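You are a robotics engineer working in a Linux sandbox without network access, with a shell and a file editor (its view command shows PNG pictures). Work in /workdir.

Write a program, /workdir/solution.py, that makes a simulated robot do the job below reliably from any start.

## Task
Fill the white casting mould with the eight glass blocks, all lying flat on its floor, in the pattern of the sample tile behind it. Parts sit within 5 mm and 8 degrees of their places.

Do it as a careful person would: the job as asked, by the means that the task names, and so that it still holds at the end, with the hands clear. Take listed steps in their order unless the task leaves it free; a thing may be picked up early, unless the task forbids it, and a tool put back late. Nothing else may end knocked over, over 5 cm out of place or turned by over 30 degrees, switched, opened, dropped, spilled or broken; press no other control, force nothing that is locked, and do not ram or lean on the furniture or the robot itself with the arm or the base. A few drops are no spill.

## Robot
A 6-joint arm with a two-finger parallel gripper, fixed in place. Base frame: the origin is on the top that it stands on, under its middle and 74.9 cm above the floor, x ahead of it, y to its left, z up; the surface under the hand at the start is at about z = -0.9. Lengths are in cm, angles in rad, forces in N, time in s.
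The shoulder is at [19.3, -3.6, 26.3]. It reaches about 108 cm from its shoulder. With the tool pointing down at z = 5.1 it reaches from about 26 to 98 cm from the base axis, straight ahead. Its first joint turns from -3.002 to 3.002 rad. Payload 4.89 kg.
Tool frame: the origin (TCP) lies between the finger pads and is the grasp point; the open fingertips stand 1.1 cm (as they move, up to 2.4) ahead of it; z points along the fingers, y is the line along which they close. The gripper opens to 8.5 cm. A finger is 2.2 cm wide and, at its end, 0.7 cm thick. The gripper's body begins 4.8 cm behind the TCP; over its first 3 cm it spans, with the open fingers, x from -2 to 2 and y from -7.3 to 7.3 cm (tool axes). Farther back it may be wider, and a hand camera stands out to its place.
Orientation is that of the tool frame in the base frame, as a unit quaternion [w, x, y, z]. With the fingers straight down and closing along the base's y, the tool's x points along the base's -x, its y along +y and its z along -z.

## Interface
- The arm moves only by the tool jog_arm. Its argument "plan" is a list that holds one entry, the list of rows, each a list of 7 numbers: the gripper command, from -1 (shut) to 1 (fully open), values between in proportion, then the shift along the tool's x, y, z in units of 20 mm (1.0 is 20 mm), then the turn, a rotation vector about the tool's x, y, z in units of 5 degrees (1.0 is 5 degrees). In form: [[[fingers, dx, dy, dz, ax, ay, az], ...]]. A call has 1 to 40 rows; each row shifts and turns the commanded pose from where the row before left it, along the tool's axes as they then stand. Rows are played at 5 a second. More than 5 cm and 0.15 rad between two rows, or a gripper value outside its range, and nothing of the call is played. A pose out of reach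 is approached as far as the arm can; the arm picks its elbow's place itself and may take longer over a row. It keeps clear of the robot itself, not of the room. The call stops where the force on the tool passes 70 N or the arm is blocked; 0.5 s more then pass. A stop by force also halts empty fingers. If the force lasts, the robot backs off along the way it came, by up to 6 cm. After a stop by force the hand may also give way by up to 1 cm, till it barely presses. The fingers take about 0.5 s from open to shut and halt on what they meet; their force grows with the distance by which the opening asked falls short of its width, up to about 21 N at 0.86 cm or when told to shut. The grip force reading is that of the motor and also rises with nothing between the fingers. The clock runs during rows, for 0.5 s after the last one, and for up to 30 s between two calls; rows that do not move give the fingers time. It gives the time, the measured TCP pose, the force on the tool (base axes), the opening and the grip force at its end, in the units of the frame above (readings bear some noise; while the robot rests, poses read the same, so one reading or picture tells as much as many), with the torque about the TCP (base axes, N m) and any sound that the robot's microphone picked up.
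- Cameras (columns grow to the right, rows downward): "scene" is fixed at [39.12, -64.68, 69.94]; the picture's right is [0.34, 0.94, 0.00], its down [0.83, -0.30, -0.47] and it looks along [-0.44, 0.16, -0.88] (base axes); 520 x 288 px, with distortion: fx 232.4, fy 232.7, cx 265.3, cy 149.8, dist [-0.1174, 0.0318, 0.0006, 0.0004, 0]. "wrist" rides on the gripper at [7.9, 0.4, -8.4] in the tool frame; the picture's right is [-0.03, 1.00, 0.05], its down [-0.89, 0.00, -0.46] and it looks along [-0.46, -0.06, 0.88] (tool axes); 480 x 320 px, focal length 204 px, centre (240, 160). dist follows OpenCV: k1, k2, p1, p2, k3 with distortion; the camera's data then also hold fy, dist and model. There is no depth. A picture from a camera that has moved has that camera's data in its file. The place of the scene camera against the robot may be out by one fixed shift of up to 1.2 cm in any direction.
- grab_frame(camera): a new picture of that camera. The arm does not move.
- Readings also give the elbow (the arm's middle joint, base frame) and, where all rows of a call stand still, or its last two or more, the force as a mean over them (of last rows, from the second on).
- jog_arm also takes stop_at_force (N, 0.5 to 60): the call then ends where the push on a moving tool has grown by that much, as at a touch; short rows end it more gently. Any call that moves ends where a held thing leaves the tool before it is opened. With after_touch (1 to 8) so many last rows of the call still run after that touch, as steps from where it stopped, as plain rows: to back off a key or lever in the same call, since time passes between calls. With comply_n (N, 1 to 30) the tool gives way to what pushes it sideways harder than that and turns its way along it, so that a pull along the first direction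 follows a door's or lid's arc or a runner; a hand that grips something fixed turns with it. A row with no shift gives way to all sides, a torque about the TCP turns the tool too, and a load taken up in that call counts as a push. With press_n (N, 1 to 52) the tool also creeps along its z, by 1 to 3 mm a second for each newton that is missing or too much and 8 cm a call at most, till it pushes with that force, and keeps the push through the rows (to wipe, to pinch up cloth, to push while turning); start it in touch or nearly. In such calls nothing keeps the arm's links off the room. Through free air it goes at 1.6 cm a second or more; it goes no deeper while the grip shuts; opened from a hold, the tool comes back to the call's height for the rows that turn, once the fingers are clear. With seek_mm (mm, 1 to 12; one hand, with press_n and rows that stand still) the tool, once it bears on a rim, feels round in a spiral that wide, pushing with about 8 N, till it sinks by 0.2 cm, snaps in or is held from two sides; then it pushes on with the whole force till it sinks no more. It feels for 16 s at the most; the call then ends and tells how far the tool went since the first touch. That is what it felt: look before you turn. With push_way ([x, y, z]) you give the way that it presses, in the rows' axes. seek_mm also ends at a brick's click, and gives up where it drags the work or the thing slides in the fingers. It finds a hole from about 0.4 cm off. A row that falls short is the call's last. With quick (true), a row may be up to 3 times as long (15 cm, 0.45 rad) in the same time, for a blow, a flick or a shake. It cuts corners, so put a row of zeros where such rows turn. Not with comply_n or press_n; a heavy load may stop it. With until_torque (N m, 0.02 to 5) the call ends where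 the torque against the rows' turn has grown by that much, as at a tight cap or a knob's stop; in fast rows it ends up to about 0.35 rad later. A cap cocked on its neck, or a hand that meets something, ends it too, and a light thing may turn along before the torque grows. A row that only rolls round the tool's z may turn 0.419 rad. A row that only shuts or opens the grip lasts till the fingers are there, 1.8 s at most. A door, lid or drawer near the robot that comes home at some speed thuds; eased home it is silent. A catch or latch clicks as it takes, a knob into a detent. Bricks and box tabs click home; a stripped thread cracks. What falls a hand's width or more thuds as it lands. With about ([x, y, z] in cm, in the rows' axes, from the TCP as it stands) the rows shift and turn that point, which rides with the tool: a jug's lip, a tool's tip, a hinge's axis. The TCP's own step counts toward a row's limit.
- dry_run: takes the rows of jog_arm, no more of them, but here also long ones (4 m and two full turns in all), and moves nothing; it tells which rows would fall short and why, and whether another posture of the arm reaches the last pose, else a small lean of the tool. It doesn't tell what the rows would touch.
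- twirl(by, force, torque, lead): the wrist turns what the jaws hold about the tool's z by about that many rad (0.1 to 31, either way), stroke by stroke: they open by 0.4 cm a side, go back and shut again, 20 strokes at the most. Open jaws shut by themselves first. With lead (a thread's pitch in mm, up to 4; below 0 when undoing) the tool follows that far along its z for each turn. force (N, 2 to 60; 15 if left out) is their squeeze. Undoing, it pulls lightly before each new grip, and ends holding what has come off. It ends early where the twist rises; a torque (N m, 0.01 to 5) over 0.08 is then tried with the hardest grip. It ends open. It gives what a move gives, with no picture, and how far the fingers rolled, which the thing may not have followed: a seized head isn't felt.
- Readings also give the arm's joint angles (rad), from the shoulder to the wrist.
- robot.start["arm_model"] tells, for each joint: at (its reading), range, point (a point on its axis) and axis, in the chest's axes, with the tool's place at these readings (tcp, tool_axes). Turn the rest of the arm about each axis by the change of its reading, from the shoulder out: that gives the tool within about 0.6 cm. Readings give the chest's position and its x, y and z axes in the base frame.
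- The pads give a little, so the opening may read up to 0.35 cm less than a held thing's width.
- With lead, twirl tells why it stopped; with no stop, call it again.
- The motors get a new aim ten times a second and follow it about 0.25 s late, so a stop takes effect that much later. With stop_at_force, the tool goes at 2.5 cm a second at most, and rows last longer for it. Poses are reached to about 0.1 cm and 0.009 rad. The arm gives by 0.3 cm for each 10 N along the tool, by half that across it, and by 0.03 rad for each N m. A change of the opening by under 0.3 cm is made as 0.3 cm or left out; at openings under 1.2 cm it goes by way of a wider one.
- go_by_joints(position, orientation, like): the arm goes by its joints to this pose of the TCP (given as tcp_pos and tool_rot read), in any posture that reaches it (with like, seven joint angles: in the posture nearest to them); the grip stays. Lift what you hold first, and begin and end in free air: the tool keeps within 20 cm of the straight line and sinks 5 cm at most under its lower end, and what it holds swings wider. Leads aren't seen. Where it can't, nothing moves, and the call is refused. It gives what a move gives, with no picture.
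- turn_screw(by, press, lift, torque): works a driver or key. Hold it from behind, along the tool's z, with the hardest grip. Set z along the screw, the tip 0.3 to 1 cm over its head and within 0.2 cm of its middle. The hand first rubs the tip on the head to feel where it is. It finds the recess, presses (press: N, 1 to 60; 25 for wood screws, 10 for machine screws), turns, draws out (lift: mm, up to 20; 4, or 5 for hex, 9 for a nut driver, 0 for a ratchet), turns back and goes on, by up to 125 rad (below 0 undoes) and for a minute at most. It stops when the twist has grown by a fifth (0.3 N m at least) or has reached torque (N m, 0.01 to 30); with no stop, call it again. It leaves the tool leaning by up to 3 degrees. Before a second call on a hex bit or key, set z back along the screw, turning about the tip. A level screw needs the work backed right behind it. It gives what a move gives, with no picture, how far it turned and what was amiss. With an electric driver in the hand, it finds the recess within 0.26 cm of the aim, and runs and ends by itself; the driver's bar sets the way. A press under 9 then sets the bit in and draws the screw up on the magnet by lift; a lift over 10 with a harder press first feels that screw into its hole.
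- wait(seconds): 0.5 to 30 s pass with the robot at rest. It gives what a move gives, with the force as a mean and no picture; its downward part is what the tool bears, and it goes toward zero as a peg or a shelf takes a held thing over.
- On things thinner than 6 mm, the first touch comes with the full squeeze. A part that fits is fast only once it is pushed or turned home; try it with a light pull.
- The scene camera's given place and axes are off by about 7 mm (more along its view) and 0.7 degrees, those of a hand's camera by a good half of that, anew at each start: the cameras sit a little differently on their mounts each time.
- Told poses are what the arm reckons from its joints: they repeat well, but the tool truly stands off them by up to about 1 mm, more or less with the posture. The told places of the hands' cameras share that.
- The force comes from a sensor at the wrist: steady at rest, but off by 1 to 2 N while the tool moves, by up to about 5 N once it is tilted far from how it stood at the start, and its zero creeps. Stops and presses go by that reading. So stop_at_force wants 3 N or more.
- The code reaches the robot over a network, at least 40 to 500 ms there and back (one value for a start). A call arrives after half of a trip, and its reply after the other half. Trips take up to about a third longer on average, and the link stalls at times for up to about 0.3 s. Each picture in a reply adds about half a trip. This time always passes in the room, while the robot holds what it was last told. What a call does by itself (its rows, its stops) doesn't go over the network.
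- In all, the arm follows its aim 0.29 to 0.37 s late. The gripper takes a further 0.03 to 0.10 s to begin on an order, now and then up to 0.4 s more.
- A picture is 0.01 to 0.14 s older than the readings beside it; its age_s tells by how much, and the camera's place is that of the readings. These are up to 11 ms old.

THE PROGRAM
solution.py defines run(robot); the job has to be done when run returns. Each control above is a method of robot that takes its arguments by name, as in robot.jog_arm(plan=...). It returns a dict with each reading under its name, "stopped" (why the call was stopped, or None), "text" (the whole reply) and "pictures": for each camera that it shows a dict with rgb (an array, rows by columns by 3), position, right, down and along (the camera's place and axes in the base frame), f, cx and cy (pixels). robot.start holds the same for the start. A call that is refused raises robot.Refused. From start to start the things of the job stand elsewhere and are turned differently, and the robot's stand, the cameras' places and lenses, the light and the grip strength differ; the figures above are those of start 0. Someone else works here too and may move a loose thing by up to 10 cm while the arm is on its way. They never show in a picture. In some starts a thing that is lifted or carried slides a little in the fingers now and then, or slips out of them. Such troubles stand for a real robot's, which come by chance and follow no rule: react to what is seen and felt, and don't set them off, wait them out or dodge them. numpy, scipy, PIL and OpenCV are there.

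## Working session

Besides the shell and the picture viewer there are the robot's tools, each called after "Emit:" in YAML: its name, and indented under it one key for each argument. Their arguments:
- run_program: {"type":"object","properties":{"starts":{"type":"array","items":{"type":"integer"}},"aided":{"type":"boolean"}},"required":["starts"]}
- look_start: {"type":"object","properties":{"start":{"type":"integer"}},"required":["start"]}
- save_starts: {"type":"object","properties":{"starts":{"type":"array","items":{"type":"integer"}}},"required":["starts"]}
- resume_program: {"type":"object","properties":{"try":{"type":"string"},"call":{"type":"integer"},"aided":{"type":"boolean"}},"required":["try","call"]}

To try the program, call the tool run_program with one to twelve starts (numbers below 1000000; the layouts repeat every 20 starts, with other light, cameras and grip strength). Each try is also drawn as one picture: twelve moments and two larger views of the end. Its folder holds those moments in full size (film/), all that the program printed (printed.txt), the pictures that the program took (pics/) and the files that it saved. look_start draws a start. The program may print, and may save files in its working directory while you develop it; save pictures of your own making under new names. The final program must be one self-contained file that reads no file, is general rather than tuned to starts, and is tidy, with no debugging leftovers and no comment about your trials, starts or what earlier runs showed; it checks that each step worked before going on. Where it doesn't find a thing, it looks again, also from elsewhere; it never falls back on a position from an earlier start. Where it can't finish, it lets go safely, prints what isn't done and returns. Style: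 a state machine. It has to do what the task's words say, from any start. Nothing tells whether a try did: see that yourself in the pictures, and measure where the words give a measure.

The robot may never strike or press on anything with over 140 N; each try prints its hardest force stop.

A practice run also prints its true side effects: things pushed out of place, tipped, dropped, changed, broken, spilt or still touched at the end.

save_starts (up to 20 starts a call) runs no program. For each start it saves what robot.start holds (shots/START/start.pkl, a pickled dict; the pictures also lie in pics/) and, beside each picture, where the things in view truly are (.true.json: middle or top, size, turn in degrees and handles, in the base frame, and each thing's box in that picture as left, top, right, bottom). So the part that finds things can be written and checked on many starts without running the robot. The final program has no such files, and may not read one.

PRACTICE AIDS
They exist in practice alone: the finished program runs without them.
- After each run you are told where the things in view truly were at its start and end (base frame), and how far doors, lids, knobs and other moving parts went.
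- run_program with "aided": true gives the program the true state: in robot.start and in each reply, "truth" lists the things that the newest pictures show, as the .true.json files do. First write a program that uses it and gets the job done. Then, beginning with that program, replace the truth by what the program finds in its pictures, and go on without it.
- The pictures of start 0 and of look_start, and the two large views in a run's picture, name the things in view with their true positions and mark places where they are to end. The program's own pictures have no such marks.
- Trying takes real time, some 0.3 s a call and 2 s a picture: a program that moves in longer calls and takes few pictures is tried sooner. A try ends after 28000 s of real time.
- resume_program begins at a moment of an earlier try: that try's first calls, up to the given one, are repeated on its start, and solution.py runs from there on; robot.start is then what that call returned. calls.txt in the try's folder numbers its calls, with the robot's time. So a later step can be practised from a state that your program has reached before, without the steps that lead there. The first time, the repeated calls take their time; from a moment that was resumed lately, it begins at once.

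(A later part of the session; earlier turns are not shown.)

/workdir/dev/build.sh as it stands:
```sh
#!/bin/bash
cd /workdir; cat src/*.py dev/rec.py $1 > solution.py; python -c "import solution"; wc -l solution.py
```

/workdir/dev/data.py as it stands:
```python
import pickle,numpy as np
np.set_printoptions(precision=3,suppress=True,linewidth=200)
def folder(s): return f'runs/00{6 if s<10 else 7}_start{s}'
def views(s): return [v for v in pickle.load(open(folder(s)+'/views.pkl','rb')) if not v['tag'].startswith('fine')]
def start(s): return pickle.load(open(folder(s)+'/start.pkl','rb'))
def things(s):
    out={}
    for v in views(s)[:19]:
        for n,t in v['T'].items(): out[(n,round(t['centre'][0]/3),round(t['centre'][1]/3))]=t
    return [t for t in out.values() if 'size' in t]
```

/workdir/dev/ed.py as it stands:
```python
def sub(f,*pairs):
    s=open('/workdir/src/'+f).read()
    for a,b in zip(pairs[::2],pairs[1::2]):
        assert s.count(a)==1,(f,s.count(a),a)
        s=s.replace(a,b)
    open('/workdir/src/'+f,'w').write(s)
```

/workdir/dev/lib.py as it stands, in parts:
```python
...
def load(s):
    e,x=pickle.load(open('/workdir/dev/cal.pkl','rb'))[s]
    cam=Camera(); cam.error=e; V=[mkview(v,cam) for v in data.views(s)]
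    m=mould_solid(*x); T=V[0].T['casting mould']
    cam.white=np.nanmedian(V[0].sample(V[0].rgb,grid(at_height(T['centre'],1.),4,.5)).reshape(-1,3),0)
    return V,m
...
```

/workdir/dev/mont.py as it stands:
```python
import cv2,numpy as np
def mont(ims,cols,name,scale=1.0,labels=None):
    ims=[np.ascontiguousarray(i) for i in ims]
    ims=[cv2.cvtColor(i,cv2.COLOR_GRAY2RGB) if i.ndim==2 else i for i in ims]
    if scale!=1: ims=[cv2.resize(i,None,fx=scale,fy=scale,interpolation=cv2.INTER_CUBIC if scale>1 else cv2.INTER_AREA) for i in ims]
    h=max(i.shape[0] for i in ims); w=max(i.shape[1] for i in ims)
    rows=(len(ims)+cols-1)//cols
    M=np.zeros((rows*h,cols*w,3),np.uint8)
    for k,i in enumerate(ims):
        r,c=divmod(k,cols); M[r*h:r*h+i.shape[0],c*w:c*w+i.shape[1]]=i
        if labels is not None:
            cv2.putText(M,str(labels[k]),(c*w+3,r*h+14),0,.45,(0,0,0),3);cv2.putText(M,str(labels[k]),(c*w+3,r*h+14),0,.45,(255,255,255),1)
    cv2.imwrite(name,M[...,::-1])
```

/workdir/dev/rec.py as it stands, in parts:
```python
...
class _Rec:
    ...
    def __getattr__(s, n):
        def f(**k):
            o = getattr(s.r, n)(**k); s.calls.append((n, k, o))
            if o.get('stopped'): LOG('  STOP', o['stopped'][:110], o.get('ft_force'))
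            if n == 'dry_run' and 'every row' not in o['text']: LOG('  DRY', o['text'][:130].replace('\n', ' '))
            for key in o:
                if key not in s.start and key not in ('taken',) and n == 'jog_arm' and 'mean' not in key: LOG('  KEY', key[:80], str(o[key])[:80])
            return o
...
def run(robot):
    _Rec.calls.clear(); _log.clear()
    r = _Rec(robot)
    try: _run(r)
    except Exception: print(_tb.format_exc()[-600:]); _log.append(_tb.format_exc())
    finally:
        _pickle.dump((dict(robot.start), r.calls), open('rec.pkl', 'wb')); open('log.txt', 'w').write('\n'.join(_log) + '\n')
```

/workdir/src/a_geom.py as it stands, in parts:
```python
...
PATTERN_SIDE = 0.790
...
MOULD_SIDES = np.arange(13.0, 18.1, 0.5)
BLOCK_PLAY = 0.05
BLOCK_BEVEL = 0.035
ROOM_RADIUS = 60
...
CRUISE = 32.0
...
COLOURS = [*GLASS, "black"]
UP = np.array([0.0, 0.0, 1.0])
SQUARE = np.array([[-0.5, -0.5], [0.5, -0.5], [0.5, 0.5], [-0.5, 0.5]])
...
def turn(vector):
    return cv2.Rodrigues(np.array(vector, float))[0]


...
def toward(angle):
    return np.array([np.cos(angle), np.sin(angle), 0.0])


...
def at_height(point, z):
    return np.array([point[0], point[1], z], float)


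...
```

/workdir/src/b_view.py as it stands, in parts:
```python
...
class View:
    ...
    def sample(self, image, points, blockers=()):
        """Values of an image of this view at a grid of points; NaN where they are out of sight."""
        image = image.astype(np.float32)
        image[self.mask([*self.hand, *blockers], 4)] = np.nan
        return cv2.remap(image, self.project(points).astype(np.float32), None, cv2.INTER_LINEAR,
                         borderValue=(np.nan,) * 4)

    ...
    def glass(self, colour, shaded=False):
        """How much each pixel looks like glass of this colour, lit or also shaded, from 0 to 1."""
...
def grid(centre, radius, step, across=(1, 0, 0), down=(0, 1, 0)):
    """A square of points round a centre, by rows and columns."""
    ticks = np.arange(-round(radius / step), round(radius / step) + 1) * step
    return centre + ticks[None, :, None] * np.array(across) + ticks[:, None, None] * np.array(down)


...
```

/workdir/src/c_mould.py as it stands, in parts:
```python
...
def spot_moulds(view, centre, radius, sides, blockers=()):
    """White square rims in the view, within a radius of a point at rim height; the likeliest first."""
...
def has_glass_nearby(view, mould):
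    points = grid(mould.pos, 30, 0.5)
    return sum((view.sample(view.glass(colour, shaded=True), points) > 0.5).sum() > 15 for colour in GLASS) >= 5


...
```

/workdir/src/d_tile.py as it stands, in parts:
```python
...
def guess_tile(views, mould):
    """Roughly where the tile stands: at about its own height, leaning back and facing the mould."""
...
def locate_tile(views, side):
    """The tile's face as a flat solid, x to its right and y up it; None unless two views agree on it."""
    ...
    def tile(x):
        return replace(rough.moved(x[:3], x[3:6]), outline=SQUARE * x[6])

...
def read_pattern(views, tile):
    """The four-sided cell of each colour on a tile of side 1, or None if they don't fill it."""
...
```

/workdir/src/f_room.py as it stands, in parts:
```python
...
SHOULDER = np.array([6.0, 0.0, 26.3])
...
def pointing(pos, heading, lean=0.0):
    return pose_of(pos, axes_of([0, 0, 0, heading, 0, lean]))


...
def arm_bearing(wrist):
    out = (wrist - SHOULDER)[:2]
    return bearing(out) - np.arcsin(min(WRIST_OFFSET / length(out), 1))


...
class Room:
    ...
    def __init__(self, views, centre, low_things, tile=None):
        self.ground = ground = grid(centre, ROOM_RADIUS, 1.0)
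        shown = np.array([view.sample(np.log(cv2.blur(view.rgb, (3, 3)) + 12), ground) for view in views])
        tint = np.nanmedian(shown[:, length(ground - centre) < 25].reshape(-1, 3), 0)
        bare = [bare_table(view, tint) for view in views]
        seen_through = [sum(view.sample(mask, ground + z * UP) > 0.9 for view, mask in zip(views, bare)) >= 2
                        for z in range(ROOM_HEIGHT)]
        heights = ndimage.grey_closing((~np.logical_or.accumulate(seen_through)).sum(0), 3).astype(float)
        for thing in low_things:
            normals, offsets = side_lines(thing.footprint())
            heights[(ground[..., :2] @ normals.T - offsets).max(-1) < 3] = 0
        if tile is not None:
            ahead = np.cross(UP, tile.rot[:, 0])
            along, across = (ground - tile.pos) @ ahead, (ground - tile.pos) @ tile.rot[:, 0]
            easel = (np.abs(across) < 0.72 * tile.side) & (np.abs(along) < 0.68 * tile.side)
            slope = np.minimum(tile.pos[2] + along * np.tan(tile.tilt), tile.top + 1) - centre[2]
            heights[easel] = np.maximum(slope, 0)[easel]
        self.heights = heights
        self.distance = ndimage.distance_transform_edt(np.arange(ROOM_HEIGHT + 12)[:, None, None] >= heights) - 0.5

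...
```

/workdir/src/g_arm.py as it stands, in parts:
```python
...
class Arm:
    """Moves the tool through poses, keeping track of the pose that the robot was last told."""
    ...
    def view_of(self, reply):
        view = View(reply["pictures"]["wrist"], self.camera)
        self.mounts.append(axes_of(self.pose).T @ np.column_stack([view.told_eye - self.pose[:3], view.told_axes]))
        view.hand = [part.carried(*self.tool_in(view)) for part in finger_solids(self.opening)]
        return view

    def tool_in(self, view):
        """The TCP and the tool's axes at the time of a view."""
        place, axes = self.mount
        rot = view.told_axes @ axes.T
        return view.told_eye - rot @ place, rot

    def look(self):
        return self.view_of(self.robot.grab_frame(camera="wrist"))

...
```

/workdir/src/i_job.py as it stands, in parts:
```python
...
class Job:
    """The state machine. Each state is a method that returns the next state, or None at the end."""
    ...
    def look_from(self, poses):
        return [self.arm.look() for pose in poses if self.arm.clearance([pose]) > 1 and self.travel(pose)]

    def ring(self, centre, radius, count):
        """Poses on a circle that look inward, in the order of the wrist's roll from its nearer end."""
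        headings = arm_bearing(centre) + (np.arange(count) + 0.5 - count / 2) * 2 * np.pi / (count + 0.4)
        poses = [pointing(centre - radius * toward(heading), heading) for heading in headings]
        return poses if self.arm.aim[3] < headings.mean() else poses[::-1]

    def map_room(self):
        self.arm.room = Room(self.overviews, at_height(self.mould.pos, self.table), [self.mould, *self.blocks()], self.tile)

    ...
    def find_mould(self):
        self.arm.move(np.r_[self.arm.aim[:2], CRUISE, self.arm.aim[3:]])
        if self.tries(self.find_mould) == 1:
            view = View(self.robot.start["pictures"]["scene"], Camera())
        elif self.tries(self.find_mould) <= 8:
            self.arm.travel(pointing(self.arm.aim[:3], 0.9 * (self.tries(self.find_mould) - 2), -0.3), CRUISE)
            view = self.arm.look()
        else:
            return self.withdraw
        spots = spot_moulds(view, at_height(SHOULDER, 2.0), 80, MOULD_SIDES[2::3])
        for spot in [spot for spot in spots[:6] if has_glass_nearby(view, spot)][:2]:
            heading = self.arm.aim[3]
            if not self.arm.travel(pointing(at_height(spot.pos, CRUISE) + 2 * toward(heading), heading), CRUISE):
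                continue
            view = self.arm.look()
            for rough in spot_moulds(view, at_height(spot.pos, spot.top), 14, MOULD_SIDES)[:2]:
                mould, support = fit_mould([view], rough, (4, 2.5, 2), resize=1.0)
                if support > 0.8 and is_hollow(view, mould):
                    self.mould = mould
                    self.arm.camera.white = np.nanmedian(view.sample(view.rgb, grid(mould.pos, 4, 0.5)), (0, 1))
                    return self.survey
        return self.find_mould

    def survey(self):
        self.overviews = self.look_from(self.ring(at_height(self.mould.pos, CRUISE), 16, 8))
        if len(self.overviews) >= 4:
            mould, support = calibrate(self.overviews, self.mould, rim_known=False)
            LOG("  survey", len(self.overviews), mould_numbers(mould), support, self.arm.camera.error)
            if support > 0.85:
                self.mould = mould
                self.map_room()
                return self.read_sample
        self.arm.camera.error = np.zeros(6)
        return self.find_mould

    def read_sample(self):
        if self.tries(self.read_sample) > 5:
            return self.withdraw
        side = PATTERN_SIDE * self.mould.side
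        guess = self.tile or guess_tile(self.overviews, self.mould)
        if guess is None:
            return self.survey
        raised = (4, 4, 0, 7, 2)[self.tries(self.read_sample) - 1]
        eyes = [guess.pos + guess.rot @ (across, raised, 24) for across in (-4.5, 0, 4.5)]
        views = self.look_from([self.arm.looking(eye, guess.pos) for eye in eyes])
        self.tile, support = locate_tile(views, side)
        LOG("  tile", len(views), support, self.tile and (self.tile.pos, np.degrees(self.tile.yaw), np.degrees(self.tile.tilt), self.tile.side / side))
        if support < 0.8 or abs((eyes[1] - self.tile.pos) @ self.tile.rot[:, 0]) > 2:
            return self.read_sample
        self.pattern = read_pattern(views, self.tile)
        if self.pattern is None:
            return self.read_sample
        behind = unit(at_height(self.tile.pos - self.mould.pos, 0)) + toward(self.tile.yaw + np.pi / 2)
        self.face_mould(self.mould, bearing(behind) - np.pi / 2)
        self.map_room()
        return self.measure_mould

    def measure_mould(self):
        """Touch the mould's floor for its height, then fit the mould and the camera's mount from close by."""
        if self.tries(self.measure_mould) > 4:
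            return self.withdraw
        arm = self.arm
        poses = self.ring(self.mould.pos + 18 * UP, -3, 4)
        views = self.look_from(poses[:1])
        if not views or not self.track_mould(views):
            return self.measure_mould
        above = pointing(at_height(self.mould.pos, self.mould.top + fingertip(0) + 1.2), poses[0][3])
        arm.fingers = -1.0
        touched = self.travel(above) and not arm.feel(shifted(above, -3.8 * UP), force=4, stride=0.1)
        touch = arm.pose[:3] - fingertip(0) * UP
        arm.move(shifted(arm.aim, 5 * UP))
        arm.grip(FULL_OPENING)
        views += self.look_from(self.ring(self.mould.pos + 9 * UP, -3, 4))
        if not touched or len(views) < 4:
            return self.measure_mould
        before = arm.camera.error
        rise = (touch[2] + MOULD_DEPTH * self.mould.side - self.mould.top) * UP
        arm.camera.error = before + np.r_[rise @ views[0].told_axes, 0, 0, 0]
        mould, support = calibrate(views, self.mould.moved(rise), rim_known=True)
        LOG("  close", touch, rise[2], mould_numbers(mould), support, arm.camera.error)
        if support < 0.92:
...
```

```bash
cd /workdir; cat runs/009_start1/log.txt runs/009_start4/log.txt | cut -c1-220; python -c "
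import pickle
st,c=pickle.load(open('runs/009_start1/rec.pkl','rb'))
print([o['text'] for n,k,o in c if n=='dry_run' and 'every' not in o['text']][:2])"
```

```text
0.00 find_mould None   #0
  KEY joints allow a turn about the tool's z of [4.014, -1.92]
  KEY joints allow a turn about the tool's z of [4.189, -1.745]
5.10 survey None   #4
  KEY joints allow a turn about the tool's z of [5.76, -0.175]
  KEY joints allow a turn about the tool's z of [5.061, -0.873]
  KEY joints allow a turn about the tool's z of [4.363, -1.571]
  KEY joints allow a turn about the tool's z of [3.491, -2.443]
  KEY joints allow a turn about the tool's z of [2.443, -3.491]
  KEY joints allow a turn about the tool's z of [1.571, -4.363]
  KEY joints allow a turn about the tool's z of [0.873, -5.061]
  KEY joints allow a turn about the tool's z of [0.175, -5.76]
  survey 8 (39.76 -50.43 0.83 2.13 15.56) 1.00 [-0.04 -0.02 -0.01 -0.   -0.   -0.  ]
25.40 read_sample None   #28
  KEY joints allow a turn about the tool's z of [4.014, -1.92]
  KEY joints allow a turn about the tool's z of [4.363, -1.571]
  KEY joints allow a turn about the tool's z of [4.712, -1.396]
  tile 3 1.00 ([ 63.41 -45.53  11.29] -57.28 54.80 1.01)
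36.50 read_sample None   #37
  KEY joints allow a turn about the tool's z of [4.363, -1.571]
  tile 1 0.00 None
38.20 read_sample None   #40
  KEY joints allow a turn about the tool's z of [4.189, -1.92]
  KEY joints allow a turn about the tool's z of [4.363, -1.571]
  KEY joints allow a turn about the tool's z of [4.712, -1.222]
  tile 3 1.00 ([ 63.41 -45.53  11.33] -57.30 54.94 1.01)
43.40 read_sample None   #49
  tile 0 0.00 None
43.40 read_sample None   #49
  KEY joints allow a turn about the tool's z of [4.014, -1.92]
  KEY joints allow a turn about the tool's z of [4.363, -1.571]
  KEY joints allow a turn about the tool's z of [4.712, -1.396]
  tile 3 0.99 ([ 63.42 -45.53  11.33] -57.27 54.91 1.01)
48.80 read_sample None   #58
48.80 withdraw None   #58
  KEY joints allow a turn about the tool's z of [4.712, -1.396]
0.00 find_mould None   #0
  KEY joints allow a turn about the tool's z of [4.887, -1.047]
  KEY joints allow a turn about the tool's z of [4.363, -1.745]
7.20 survey None   #4
  KEY joints allow a turn about the tool's z of [5.76, -0.349]
  KEY joints allow a turn about the tool's z of [5.061, -0.873]
  KEY joints allow a turn about the tool's z of [4.363, -1.571]
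  KEY joints allow a turn about the tool's z of [3.491, -2.443]
  KEY joints allow a turn about the tool's z of [2.443, -3.491]
  KEY joints allow a turn about the tool's z of [1.571, -4.363]
  KEY joints allow a turn about the tool's z of [0.873, -5.061]
  KEY joints allow a turn about the tool's z of [0.349, -5.76]
  survey 8 (32.56 -58.82 0.16 1.44 14.76) 1.00 [ 0.06  0.05 -0.06 -0.    0.    0.  ]
28.10 read_sample None   #28
  tile 0 0.00 None
28.10 read_sample None   #28
  tile 0 0.00 None
28.10 read_sample None   #28
  tile 0 0.00 None
28.10 read_sample None   #28
  tile 0 0.00 None
28.10 read_sample None   #28
  tile 0 0.00 None
28.10 read_sample None   #28
28.10 withdraw None   #28
  KEY joints allow a turn about the tool's z of [0.349, -5.76]
[]
```

```bash
cd /workdir; sed -i "s/and 'mean' not in key/and 'mean' not in key and 'allow' not in key/" dev/rec.py; cat >> dev/lib.py <<'EOF'
class End(Exception): pass
class Replay:
    Refused=KeyError
    def __init__(s,path,upto=None):
        s.start,s.calls=pickle.load(open(glob.glob(f'/workdir/runs/{path}/rec.pkl')[0],'rb')); s.i=0; s.upto=upto or len(s.calls)
    def __getattr__(s,n):
        def f(**k):
            if s.i>=s.upto: raise End()
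            m,_,o=s.calls[s.i]
            if m!=n: print('diverged at',s.i,m,n); raise End()
            s.i+=1; return o
        return f
QUIET=[True]
def _fmt(a):
    if isinstance(a, (float, np.floating)): return '%.2f' % a
    if isinstance(a, (list, tuple)): return '(' + ' '.join(_fmt(x) for x in a) + ')'
    return str(a)
def LOG(*a):
    if not QUIET[0]: print(' '.join(_fmt(x) for x in a))
def replay(path,upto=None):
    j=Job(Replay(path,upto))
    try: j.run()
    except End: pass
    return j
def recviews(path,cam=None):
    r=Replay(path); a=Arm(r); out={}
    if cam is not None: a.camera=cam
    for i,(n,k,o) in enumerate(r.calls):
        if 'tcp_pos' in o: a.reading=o
        if n=='grab_frame' and 'wrist' in o['pictures']:
            v=a.view_of(o); v.i=i; v.tool=a.tool_in(v); v.T={t['name']:t for t in o.get('truth',[])}; out[i]=v
    return out
def hmap(h,sc=4): return np.ascontiguousarray(cv2.applyColorMap(cv2.resize((np.sqrt(h/28)*235).astype(np.uint8),None,fx=sc,fy=sc,interpolation=cv2.INTER_NEAREST),cv2.COLORMAP_TURBO)[...,::-1])
def truthmap(s,c,im,sc=4):
    for t in data.things(s%20):
        col=(255,255,255)
        o=(SQUARE*t['size'][:2])@turn(np.radians(t['yaw'])*UP)[:2,:2].T
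        if abs(t['size'][0]-t['size'][1])<.3 and 'mould' not in t['name']: o=np.array([toward(a)[:2] for a in np.linspace(0,6.28,20)])*t['size'][0]/2
        P=((o+t['centre'][:2]-c[:2]+ROOM_RADIUS+.5)*sc).astype(np.int32)
        cv2.polylines(im,[P],True,col,1)
        cv2.putText(im,t['name'][:3] if 'block' in t['name'] else '%d'%t['size'][2],tuple(int(x) for x in P.mean(0)-[8,-4]),0,.35,col,1)
    return im
EOF
cat > dev/t.py <<'EOF'
from lib import *
ims=[]
for s in (1,4):
    j=replay(f'009_start{s}',28)
    ims.append(truthmap(s,j.mould.pos,hmap(j.arm.room.heights)))
    g=guess_tile(j.overviews,j.mould); print(g.pos,np.degrees(g.yaw))
    ims+=[v.rgb.astype(np.uint8) for v in j.overviews[1:7:2]]
    if s==1: j1=j
V=recviews('009_start1',j1.arm.camera); V=[v for i,v in V.items() if 28<i<38]
t,sup=locate_tile(V,PATTERN_SIDE*j1.mould.side)
ims+=[v.rgb.astype(np.uint8) for v in V]
P=grid(t.pos,.49*t.side,.03,*t.rot.T[:2])
ims.append(np.nan_to_num(np.max([np.mean([v.sample(v.glass(c),P) for v in V],0) for c in COLOURS],0)*255).astype(np.uint8))
import lib
og=lib.squared_up
cells=[]
lib.squared_up=lambda o:(cells.append(og(o)),cells[-1])[1]
print(read_pattern(V,t)); print(np.array(cells).reshape(8,8)*12+6)
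mont(ims,4,'v/a.png')
EOF
python dev/t.py
```

```text
[ 63.56 -44.66  11.97] -76.36067753902765
[ 56.68 -57.92  10.77] -87.88545641577639
{'red': array([[ 0.27,  0.5 ],
       [-0.26,  0.5 ],
       [-0.13,  0.18],
       [ 0.13,  0.18]]), 'orange': array([[ 0.08, -0.18],
       [-0.11,  0.18],
       [-0.5 ,  0.18],
       [-0.5 , -0.18]]), 'yellow': array([[ 0.5 , -0.18],
       [ 0.5 ,  0.18],
       [-0.11,  0.18],
       [ 0.08, -0.18]]), 'green': array([[ 0.5 , -0.18],
       [ 0.11, -0.18],
       [ 0.21, -0.5 ],
       [ 0.5 , -0.5 ]]), 'teal': array([[ 0.11, -0.18],
       [-0.1 , -0.18],
       [-0.25, -0.5 ],
       [ 0.21, -0.5 ]]), 'blue': array([[-0.1 , -0.18],
       [-0.5 , -0.18],
       [-0.5 , -0.5 ],
       [-0.25, -0.5 ]]), 'purple': array([[-0.13,  0.18],
       [-0.26,  0.5 ],
       [-0.5 ,  0.5 ],
       [-0.5 ,  0.18]]), 'black': array([[0.5 , 0.5 ],
       [0.27, 0.5 ],
       [0.13, 0.18],
       [0.5 , 0.18]])}
[[ 9.19 12.    2.84 12.    4.43  8.2   7.56  8.2 ]
 [ 7.02  3.82  4.64  8.19  0.    8.19  0.    3.82]
 [12.    3.82 12.    8.2   4.64  8.2   7.02  3.82]
 [12.    3.82  7.29  3.82  8.51  0.   12.    0.  ]
 [ 7.28  3.83  4.84  3.83  3.01  0.    8.51  0.  ]
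 [ 4.84  3.82  0.    3.82  0.    0.    3.02  0.  ]
 [ 4.43  8.19  2.84 12.    0.   12.    0.    8.19]
 [12.   12.    9.19 12.    7.56  8.2  12.    8.2 ]]
```

View /workdir/v/a.png

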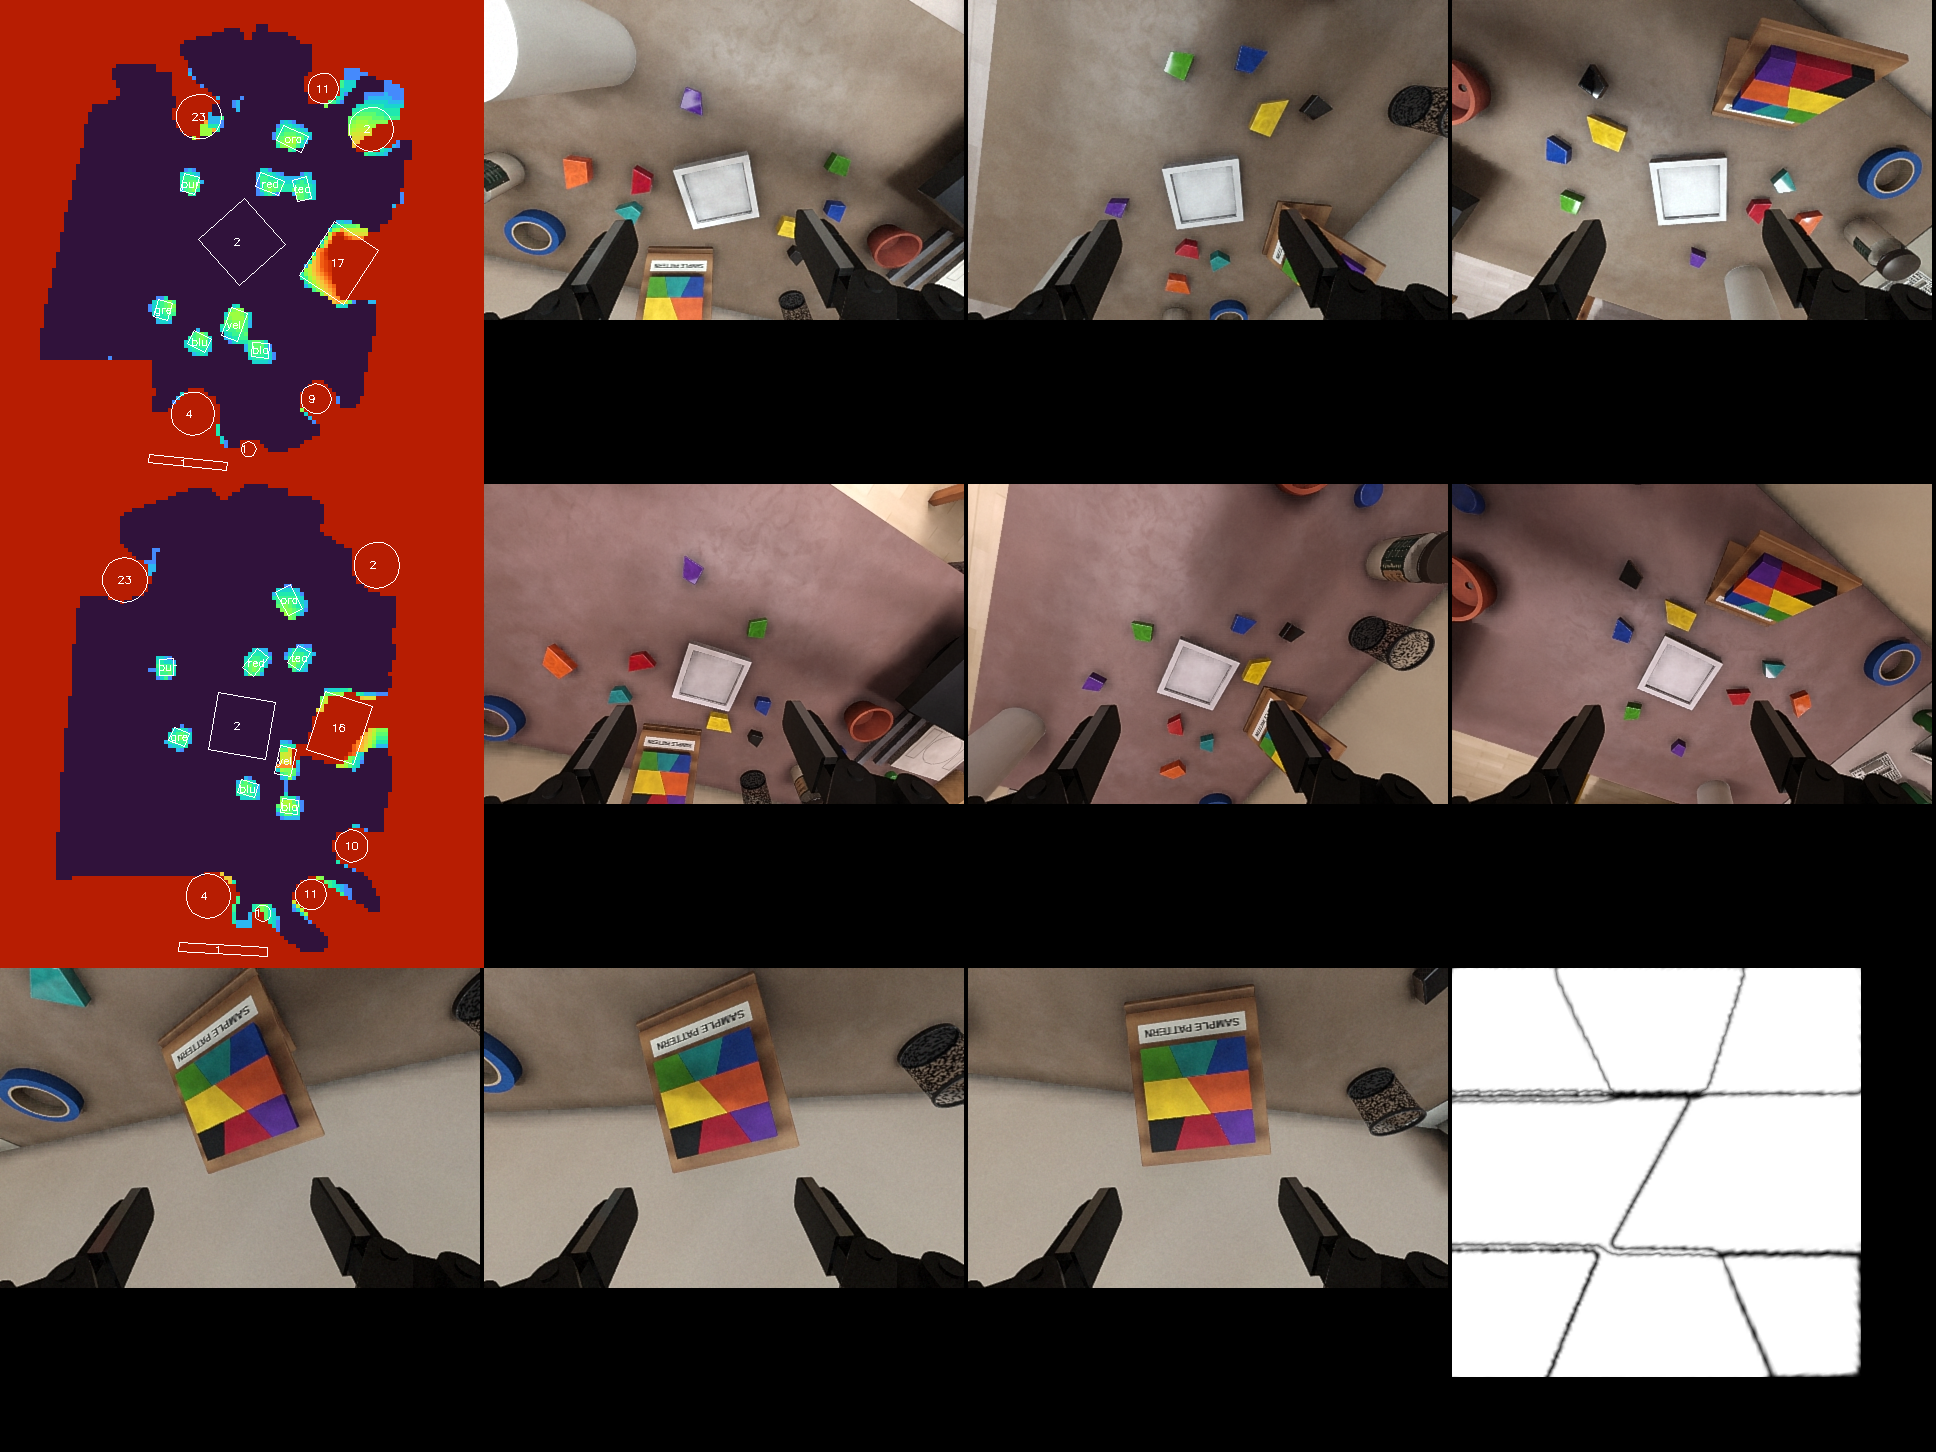

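```bash
cd /workdir/dev; python - <<'EOF'
from ed import sub
sub('f_room.py','''            heights[easel] = np.maximum(slope, 0)[easel]''','''            heights = np.where(np.hypot(along, across) < tile.side, np.minimum(heights, slope.max()), heights)
            heights[easel] = np.maximum(slope, 0)[easel]''')
sub('i_job.py','''        guess = self.tile or guess_tile(self.overviews, self.mould)
        if guess is None:
            return self.survey
''','''        self.tile = guess = self.tile or guess_tile(self.overviews, self.mould)
        if guess is None:
            return self.survey
        self.map_room()
''','''        self.tile, support = locate_tile(views, side)
''','''        tile, support = locate_tile(views, side)
        self.tile = tile if support > 0.5 else None
''','''[:, 0]) > 2:''','''[:, 0]) > 3:''','(4, 4, 0, 7, 2)','(4, 4, 7, 1, 5)',
'''                self.mould = mould
                self.map_room()
''','''                self.mould = mould
''','''    def ring(self, centre, radius, count):''','''    def ring(self, centre, radii):''',
'''        headings = arm_bearing(centre) + (np.arange(count) + 0.5 - count / 2) * 2 * np.pi / (count + 0.4)
        poses = [pointing(centre - radius * toward(heading), heading) for heading in headings]''',
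'''        count = len(radii)
        headings = arm_bearing(centre) + (np.arange(count) + 0.5 - count / 2) * 2 * np.pi / (count + 0.4)
        poses = [pointing(centre - radius * toward(heading), heading) for heading, radius in zip(headings, radii)]''',
'''self.overviews = self.look_from(self.ring(at_height(self.mould.pos, CRUISE), 16, 8))''','''self.overviews = [self.arm.look(), *self.look_from(self.ring(at_height(self.mould.pos, CRUISE), [16] * 8))]''',
'''self.ring(self.mould.pos + 18 * UP, -3, 4)''','''self.ring(self.mould.pos + 18 * UP, [-3] * 4)''',
'''self.ring(self.mould.pos + 9 * UP, -3, 4)''','''self.ring(self.mould.pos + 9 * UP, [-3, -5, -5, -3])''',
'''        views = self.look_from(self.ring(at_height(self.mould.pos, CRUISE), 16, 8))''','''        views = self.look_from(self.ring(at_height(self.mould.pos, CRUISE), [16] * 8))''',
'''        spots = spot_moulds(view, at_height(SHOULDER, 2.0), 80, MOULD_SIDES[2::3])
        for spot in [spot for spot in spots[:6] if has_glass_nearby(view, spot)][:2]:''','''        spots = spot_moulds(view, at_height(self.arm.aim, 2.0), 50, MOULD_SIDES[2::3])
        for spot in [spot for spot in spots[:3] if has_glass_nearby(view, spot)][:1]:''')
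sub('a_geom.py','BLOCK_PLAY = 0.05','BLOCK_PLAY = 0.05\nWALL_GAP = 0.04')
EOF
./build.sh
```

```text
1412 solution.py
```

Emit:
run_program:
  starts: [1,4]
  aided: true

```text
start 1: the program ran to its end; ended at 806 s after 643 calls; force stops 0; side effects: none; picture: runs/010_start1/film.png
truly, at the start (base frame, cm): casting mould middle [39.8, -50.4, 1.1], turned 48.0 degrees; blue glass block middle [29.2, -25.5, 1.0], turned 28.0 degrees; teal glass block middle [54.8, -63.6, 1.0], turned 76.0 degrees; green glass block middle [20.1, -33.5, 1.0], turned -74.0 degrees; orange glass block middle [52.4, -76.2, 1.0], turned 25.0 degrees; yellow glass block middle [37.9, -29.8, 1.0], turned -71.0 degrees; purple glass block middle [26.7, -64.9, 1.0], turned 105.0 degrees; red glass block middle [46.7, -64.9, 1.0], turned -158.0 degrees; black glass block middle [44.4, -23.4, 1.0], turned -175.0 degrees; clay pot middle [27.5, -7.5, 2.3], turned -85.0 degrees; pen pot middle [58.3, -11.2, 4.9], turned 77.0 degrees; sample board middle [64.1, -45.2, 8.5], turned -57.0 degrees; blue glass puck middle [41.5, 1.4, 0.9], turned -47.0 degrees; support bar middle [26.3, 4.7, 0.7], turned 6.0 degrees
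truly, at the end (base frame, cm): casting mould middle [39.8, -50.4, 1.1], turned 48.0 degrees; blue glass block middle [34.3, -51.0, 2.4], turned -44.0 degrees; teal glass block middle [36.8, -53.3, 2.4], turned -42.0 degrees; green glass block middle [25.6, -42.3, 1.0], turned -43.0 degrees; orange glass block middle [37.9, -48.6, 2.4], turned -42.0 degrees; yellow glass block middle [41.6, -52.1, 2.4], turned -42.0 degrees; purple glass block middle [39.7, -44.7, 2.4], turned -44.0 degrees; red glass block middle [42.6, -47.3, 2.4], turned -43.0 degrees; black glass block middle [45.4, -49.9, 2.4], turned -45.0 degrees; sample board middle [64.1, -45.2, 8.5], turned -57.0 degrees; kitchen roll middle [29.0, -81.8, 11.4], turned -35.0 degrees; masking tape middle [72.1, -78.6, 1.2], turned -130.0 degrees; powder stock jar middle [60.1, -88.8, 5.7], turned -25.0 degrees; pen pot middle [58.3, -11.2, 4.9], turned 77.0 degrees
Not done; not in place: green

start 4: the program ran to its end; ended at 52 s after 51 calls; force stops 0; side effects: none; picture: runs/010_start4/film.png
truly, at the start (base frame, cm): casting mould middle [32.6, -58.8, 0.3], turned -80.0 degrees; blue glass block middle [34.1, -43.2, 0.2], turned 16.0 degrees; teal glass block middle [46.8, -75.9, 0.2], turned 122.0 degrees; green glass block middle [16.9, -56.1, 0.2], turned 22.0 degrees; orange glass block middle [44.4, -90.2, 0.2], turned -119.0 degrees; yellow glass block middle [43.4, -50.0, 0.2], turned -77.0 degrees; purple glass block middle [13.7, -73.5, 0.2], turned -92.0 degrees; red glass block middle [36.0, -74.7, 0.2], turned -51.0 degrees; black glass block middle [44.5, -38.7, 0.2], turned -174.0 degrees; kitchen roll middle [3.3, -95.3, 10.6], turned -149.0 degrees
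truly, at the end (base frame, cm): blue glass block middle [34.1, -43.2, 0.2], turned 16.0 degrees; teal glass block middle [46.8, -75.9, 0.2], turned 122.0 degrees; orange glass block middle [44.4, -90.2, 0.2], turned -119.0 degrees; yellow glass block middle [43.4, -50.0, 0.2], turned -77.0 degrees; black glass block middle [44.5, -38.7, 0.2], turned -174.0 degrees; sample board middle [57.0, -58.3, 7.3], turned -72.0 degrees
Not done; not in place: red, orange, yellow, green, teal, blue, purple, black
```

```bash
cd /workdir; head -150 runs/010_start1/log.txt | cut -c1-150;  cat runs/010_start4/log.txt | cut -c1-220
```

```text
0.00 find_mould None   #0
4.70 survey None   #4
  survey 9 (39.76 -50.43 0.83 2.84 15.27) 1.00 [-0.09  0.35  0.16 -0.   -0.   -0.  ]
25.10 read_sample None   #29
  tile 3 0.99 ([ 63.42 -45.57  11.85] -57.18 54.90 1.01)
35.80 read_sample None   #38
  tile 3 1.00 ([ 63.39 -45.6   11.93] -57.00 54.92 1.01)
41.10 measure_mould None   #47
  mould [0.01 0.02 0.  ] -0.01 1.00
  STOP stopped in row 31: the force on the tool changed by as much as was asked; the commanded pose now lies on the r (0.50 0.00 1.00)
  KEY stopped in row 31 the force on the tool changed by as much as was asked; the commanded pose now li
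  close [ 39.73 -50.42   1.31] -0.52 (39.77 -50.43 -0.74 2.32 15.26) 1.00 [-0.16  0.15  0.66 -0.   -0.   -0.  ]
  block red 0.94 0.74 ([ 46.65 -65.12   1.02] -157.69)
  block orange 0.91 0.84 ([ 51.89 -76.65   1.02] 24.98)
  block yellow 0.87 0.86 ([ 38.13 -30.31   1.02] -71.24)
  block green 0.96 0.84 ([ 20.22 -33.71   1.02] -74.35)
  block teal 1.00 0.86 ([ 54.93 -63.54   1.02] 75.80)
  block blue 0.90 0.79 ([ 28.69 -25.53   1.02] 28.45)
  block purple 0.84 0.63 ([ 26.83 -65.19   1.02] 104.28)
  block black 0.98 0.85 ([ 43.95 -23.35   1.02] -175.06)
69.30 choose None   #67
69.30 approach red   #67
  grip 7.84 ([ 46.57 -64.93   3.45  -2.75   0.     0.  ] 3.72 5.52 True 0.00)
  block red 0.97 0.93 ([ 46.66 -65.14   1.02] -157.98)
83.30 grasp red   #71
  width 3.73 3.72 [ 0.   -0.01  0.05 -0.   -0.   -0.  ]
  held [-0.    0.2   2.48] [0.01 0.21 2.48] 1.00
89.40 carry red   #75
  slide [ 0.03  0.01 -0.01] [-0.  -1.2  0. ] 0.99
  mould [ 0.02 -0.03  0.  ] 0.05 1.00
94.20 insert red   #78
  in 0.32 [ 0.   -0.28  0.  ] 0.06 True [-0.03  0.02  0.09 -0.   -0.   -0.  ] (0.30 -0.20 -0.80)
  slid [-0.05 -0.04  0.07 -0.   -0.   -0.  ] (0.10 -0.30 -1.00)
104.10 inspect red   #83
  mould [0.   0.03 0.  ] -0.06 1.00
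  seat red [-0.02  0.06  0.  ] -0.46 0.17 0.99 1.00 0.00
107.80 choose red   #89
107.80 approach teal   #89
  grip 6.79 ([ 54.73 -63.38   3.44   1.32   0.     0.  ] 3.74 5.54 True 0.00)
  block teal 0.82 0.94 ([ 55.   -63.59   1.02] 75.78)
112.50 grasp teal   #93
  width 3.73 3.74 [-0.04  0.03  0.05  0.    0.   -0.  ]
  held [ 0.1  -0.27  2.48] [ 0.1  -0.25  2.48] 1.00
118.60 carry teal   #97
  slide [-0.05 -0.01  0.36] [-0.   -1.16  0.  ] 0.90
  mould [-0.01 -0.03  0.  ] -0.07 1.00
123.50 insert teal   #100
  STOP stopped in row 17: the force on the tool changed by as much as was asked; the commanded pose now lies on the r (0.30 -0.80 0.80)
  KEY stopped in row 17 the force on the tool changed by as much as was asked; the commanded pose now li
  in 0.32 [0.   0.28 0.  ] 0.06 False [ 0.04 -0.05  0.27  0.    0.    0.  ] (0.30 -0.80 0.80)
  slid [0.05 0.05 0.28 0.   0.   0.  ] (0.80 0.30 0.20)
133.30 inspect teal   #105
  mould [-0.01  0.04  0.  ] 0.10 1.00
  seat red [-0.01  0.04  0.  ] -0.37 0.06 0.95 0.98 0.00
  seat teal [ 0.07 -0.06  0.  ] -0.28 0.05 0.89 0.88 0.00
136.70 choose teal   #111
136.70 approach purple   #111
  grip 5.96 ([ 26.75 -65.41   3.44  -1.32   0.     0.  ] 3.74 5.54 True 0.00)
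  block purple 0.99 0.87 ([ 26.94 -65.23   1.02] 104.88)
139.90 grasp purple   #115
  width 3.73 3.74 [-0.06  0.04 -0.01 -0.   -0.   -0.  ]
  held [0.12 0.19 2.41] [0.11 0.16 2.41] 0.98
146.20 carry purple   #119
  slide [-0.01 -0.03  0.26] [-0.    1.18 -0.  ] 1.00
  mould [-0.01 -0.    0.  ] -0.07 1.00
152.00 insert purple   #122
  in 0.27 [ 0.23 -0.86  0.  ] 1.14 True [ 0.03 -0.01  0.01 -0.01  0.   -0.  ] (-0.30 -1.00 -0.30)
  slid [ 0.   -0.05 -0.02 -0.01 -0.   -0.  ] (0.30 -0.30 -0.80)
161.60 inspect purple   #127
  mould [ 0.02 -0.    0.  ] 0.05 1.00
  seat red [-0.03  0.04  0.  ] -0.29 0.16 0.85 0.99 0.00
  seat teal [ 0.05 -0.06  0.  ] -0.19 0.08 0.87 0.86 0.00
  seat purple [-0.13  0.03  0.  ] -0.50 0.22 0.83 0.88 0.00
164.90 choose purple   #133
164.90 approach black   #133
  grip 2.68 ([ 43.77 -24.25   2.61   1.46  -0.    -0.52] 3.99 5.79 False 11.62)
  block black 0.57 0.87 ([ 46.92 -29.69   1.02] -172.13)
176.50 search black   #138
  mould [-0.03 -0.    0.  ] 0.01 1.00
  block black 1.00 0.77 ([ 46.94 -29.68   1.02] -171.40)
198.30 choose black   #162
198.30 approach black   #162
  grip 2.16 ([ 46.79 -29.84   3.45  -2.99   0.     0.  ] 3.72 5.52 True 0.00)
  block black 0.85 0.79 ([ 46.93 -29.68   1.02] -171.55)
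204.60 grasp black   #166
  width 3.73 3.72 [-0.05  0.02  0.04  0.    0.    0.  ]
  held [ 0.21 -0.13  2.47] [ 0.18 -0.16  2.47] 0.95
211.00 carry black   #170
  slide [-0.01 -0.04  0.05] [-0.   -1.32 -0.  ] 1.00
  mould [0.04 0.02 0.  ] 0.03 1.00
216.40 insert black   #173
  in 0.30 [-0.26 -0.91  0.  ] 1.08 True [-0.08  0.01  0.01  0.   -0.    0.  ] (0.90 -0.40 -0.40)
  slid [-0.04  0.01  0.03  0.   -0.    0.  ] (0.30 -0.60 -0.80)
226.40 inspect black   #178
  mould [-0.02 -0.02  0.  ] -0.05 1.00
  seat red [-0.    0.06  0.  ] -0.76 0.18 0.97 0.97 0.00
  seat teal [ 0.08 -0.11  0.  ] -0.00 0.08 0.90 0.90 0.00
  seat purple [-0.16  0.03  0.  ] -0.31 0.22 0.96 0.94 0.00
  seat black [-0.09  0.01  0.  ] -2.14 0.15 0.99 0.98 0.00
230.10 choose black   #184
230.10 approach green   #184
  grip 3.35 ([ 20.39 -34.64   2.64  -1.3    0.     0.52] 3.73 5.53 False 8.62)
  block green 0.62 0.86 ([ 20.45 -33.86   1.02] -164.31)
234.20 choose green   #188
234.20 approach green   #188
  grip 3.36 ([ 20.78 -34.7    2.57  -4.29   0.    -0.52] 4.33 6.13 False 11.62)
  block green 0.94 0.91 ([ 20.24 -33.62   1.02] -73.93)
241.70 choose green   #192
241.70 approach green   #192
  grip 3.27 ([ 20.41 -34.54   2.64  -1.29  -0.     0.52] 3.73 5.53 False 8.62)
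  block green 0.70 0.92 ([ 20.4  -33.76   1.02] -75.63)
249.00 grasp green   #196
  width 3.73 3.73 [0.03 0.05 0.01 0.   0.   0.  ]
256.00 set_aside green   #200
264.20 choose green   #205
264.20 approach green   #205
  grip 3.62 ([ 25.8  -42.75   2.76  -1.2   -0.     0.17] 3.73 5.53 False 6.87)
  block green 0.93 0.87 ([ 25.81 -42.39   1.02] -70.37)
266.60 grasp green   #209
  width 3.73 3.73 [ 0.02  0.   -0.06 -0.    0.   -0.  ]
273.20 set_aside green   #213
281.00 choose green   #218
281.00 approach green   #218
  grip 3.62 ([ 25.79 -42.75   2.76  -1.23  -0.     0.17] 3.73 5.53 False 6.87)
  block green 0.84 0.87 ([ 25.78 -42.45   1.02] -70.46)
282.90 grasp green   #222
  width 3.73 3.73 [-0.03  0.02 -0.08 -0.    0.   -0.  ]
289.80 set_aside green   #226
297.60 choose green   #231
297.60 approach green   #231
  grip 3.62 ([ 25.79 -42.75   2.76  -1.23  -0.     0.17] 3.73 5.53 False 6.87)
  block green 0.86 0.85 ([ 25.77 -42.43   1.02] -70.28)
299.50 grasp green   #235
  width 3.73 3.73 [ 0.    0.    0.07  0.    0.   -0.  ]
306.30 set_aside green   #239
314.10 choose green   #244
314.10 approach green   #244
  grip 3.62 ([ 25.8  -42.74   2.78  -1.23   0.     0.17] 3.73 5.53 False 6.87)
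  block green 0.85 0.86 ([ 25.82 -42.49   1.02] -69.91)
316.10 grasp green   #248
  width 3.73 3.73 [ 0.05  0.01  0.04 -0.    0.   -0.  ]
322.70 set_aside green   #252
  STOP stopped in row 6: the held thing left the tool; the commanded pose is now the measured one (0.90 -0.90 0.80)
  KEY stopped in row 6 the held thing left the tool; the commanded pose is now the measured one
324.60 lost green   #254
  LOST clock: 324.6
tcp_pos: [25.84, -42.8, 5.77]
tool_rot: [-0.072, 0.573, 0.815, 0.045]
ft_force: [0.9, -0.9, 0.8]
moment: [0.08, 0.1, 0.03]
0.00 find_mould None   #0
6.70 survey None   #4
  survey 9 (32.56 -58.81 0.17 1.88 14.56) 1.00 [-0.02  0.35  0.12 -0.    0.01 -0.  ]
27.80 read_sample None   #29
  tile 1 0.00 None
36.60 read_sample None   #32
  tile 1 0.00 None
39.10 read_sample None   #35
  tile 3 0.86 ([ 56.11 -58.57  10.51] -70.68 52.15 1.02)
45.40 read_sample None   #44
  tile 2 0.57 ([ 59.17 -56.76   6.2 ] -133.23 103.36 1.00)
49.30 read_sample None   #50
  tile 0 0.00 None
49.30 read_sample None   #50
49.30 withdraw None   #50
```

```bash
cd /workdir; cat > dev/t.py <<'EOF'
from lib import *
j=replay('010_start1',67)
V=recviews('010_start1',j.arm.camera)
ids=[137,187,195,96,99,172]+list(V)[-8:-2]
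mont([V[i].rgb.astype(np.uint8) for i in ids],4,'v/a.png',1,ids)
print(V[99].T['teal glass block'])
EOF
python dev/t.py; grep -n "STOP\|slide\|DRY" runs/010_start1/log.txt | cut -c1-120 | tail -12; tail -32 runs/010_start1/log.txt | cut -c1-120
```

```text
{'name': 'teal glass block', 'centre': [37.0, -53.2, 5.3], 'size': [5.5, 3.7, 2.2], 'yaw': -42.0, 'tilt': 1, 'foot_top_z': [4.1, 6.4]}
10:  STOP stopped in row 31: the force on the tool changed by as much as was asked; the commanded pose now lies on the r
29:  slide [ 0.03  0.01 -0.01] [-0.  -1.2  0. ] 0.99
45:  slide [-0.05 -0.01  0.36] [-0.   -1.16  0.  ] 0.90
48:  STOP stopped in row 17: the force on the tool changed by as much as was asked; the commanded pose now lies on the r
64:  slide [-0.01 -0.03  0.26] [-0.    1.18 -0.  ] 1.00
89:  slide [-0.01 -0.04  0.05] [-0.   -1.32 -0.  ] 1.00
143:  STOP stopped in row 6: the held thing left the tool; the commanded pose is now the measured one (0.90 -0.90 0.80)
218:  STOP stopped in row 3: the force on the tool changed by as much as was asked; the commanded pose now lies on the r
232:  slide [ 0.05 -0.02 -0.07] [ 0.   -0.02 -0.  ] 0.97
252:  slide [-0.    0.    0.04] [0.   0.34 0.  ] 1.00
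356:  STOP stopped in row 6: the held thing left the tool; the commanded pose is now the measured one (-0.10 -0.80 0.10)
383:  slide [-0. -0.  0.] [-0.   -0.26  0.  ] 1.00
elbow: [17.39, -16.6, 63.68]
joints allow a turn about the tool's z of: [2.793, -3.142]
chest position: [0.01, -0.01, 26.3]
chest axes: [[1.0, 0.0, 0.0], [0.0, 1.0, 0.0], [0.0, 0.0, 1.0]]
stopped in row 6: the held thing left the tool; the commanded pose is now the measured one
752.30 search yellow   #596
  mould [-0.03  0.01  0.  ] 0.04 1.00
  block yellow 0.95 0.81 ([ 44.22 -32.51   1.02] -70.02)
773.90 choose yellow   #620
773.90 approach yellow   #620
  grip 1.01 ([ 44.09 -32.55   3.62  -1.22   0.     0.  ] 4.30 6.10 True 0.00)
  block yellow 0.97 0.89 ([ 44.25 -32.54   1.02] -69.91)
781.20 grasp yellow   #624
  width 4.33 4.30 [-0.   -0.06  0.01  0.    0.    0.  ]
  held [0.07 0.18 2.6 ] [0.07 0.13 2.6 ] 1.00
788.10 carry yellow   #628
  slide [-0. -0.  0.] [-0.   -0.26  0.  ] 1.00
  mould [ 0.04 -0.02  0.  ] -0.06 1.00
791.50 insert yellow   #631
  in 0.11 [-0.08 -0.1   0.  ] 0.88 True [-0.04  0.01 -0.05  0.   -0.   -0.  ] (0.60 -0.20 -1.30)
  slid [-0.02 -0.08 -0.03  0.   -0.   -0.  ] (0.60 -0.20 -1.50)
800.50 inspect yellow   #636
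  mould [-0.01 -0.    0.  ] -0.03 1.00
  seat red [-0.    0.07  0.  ] -0.40 0.12 0.97 0.99 0.00
  seat teal [ 0.09 -0.12  0.  ] -0.19 0.08 0.95 0.91 0.00
  seat purple [-0.17  0.04  0.  ] -0.21 0.07 0.94 0.90 0.00
  seat black [-0.12  0.01  0.  ] -2.76 0.11 0.99 1.00 0.00
  seat blue [-0.16 -0.05  0.  ] -1.46 0.18 0.92 0.94 0.00
  seat orange [-0.09 -0.02  0.  ] 0.38 0.18 0.82 0.85 0.00
  seat yellow [ 0.17 -0.08  0.  ] -0.58 0.07 0.91 0.86 0.00
803.90 choose yellow   #642
803.90 withdraw yellow   #642
```

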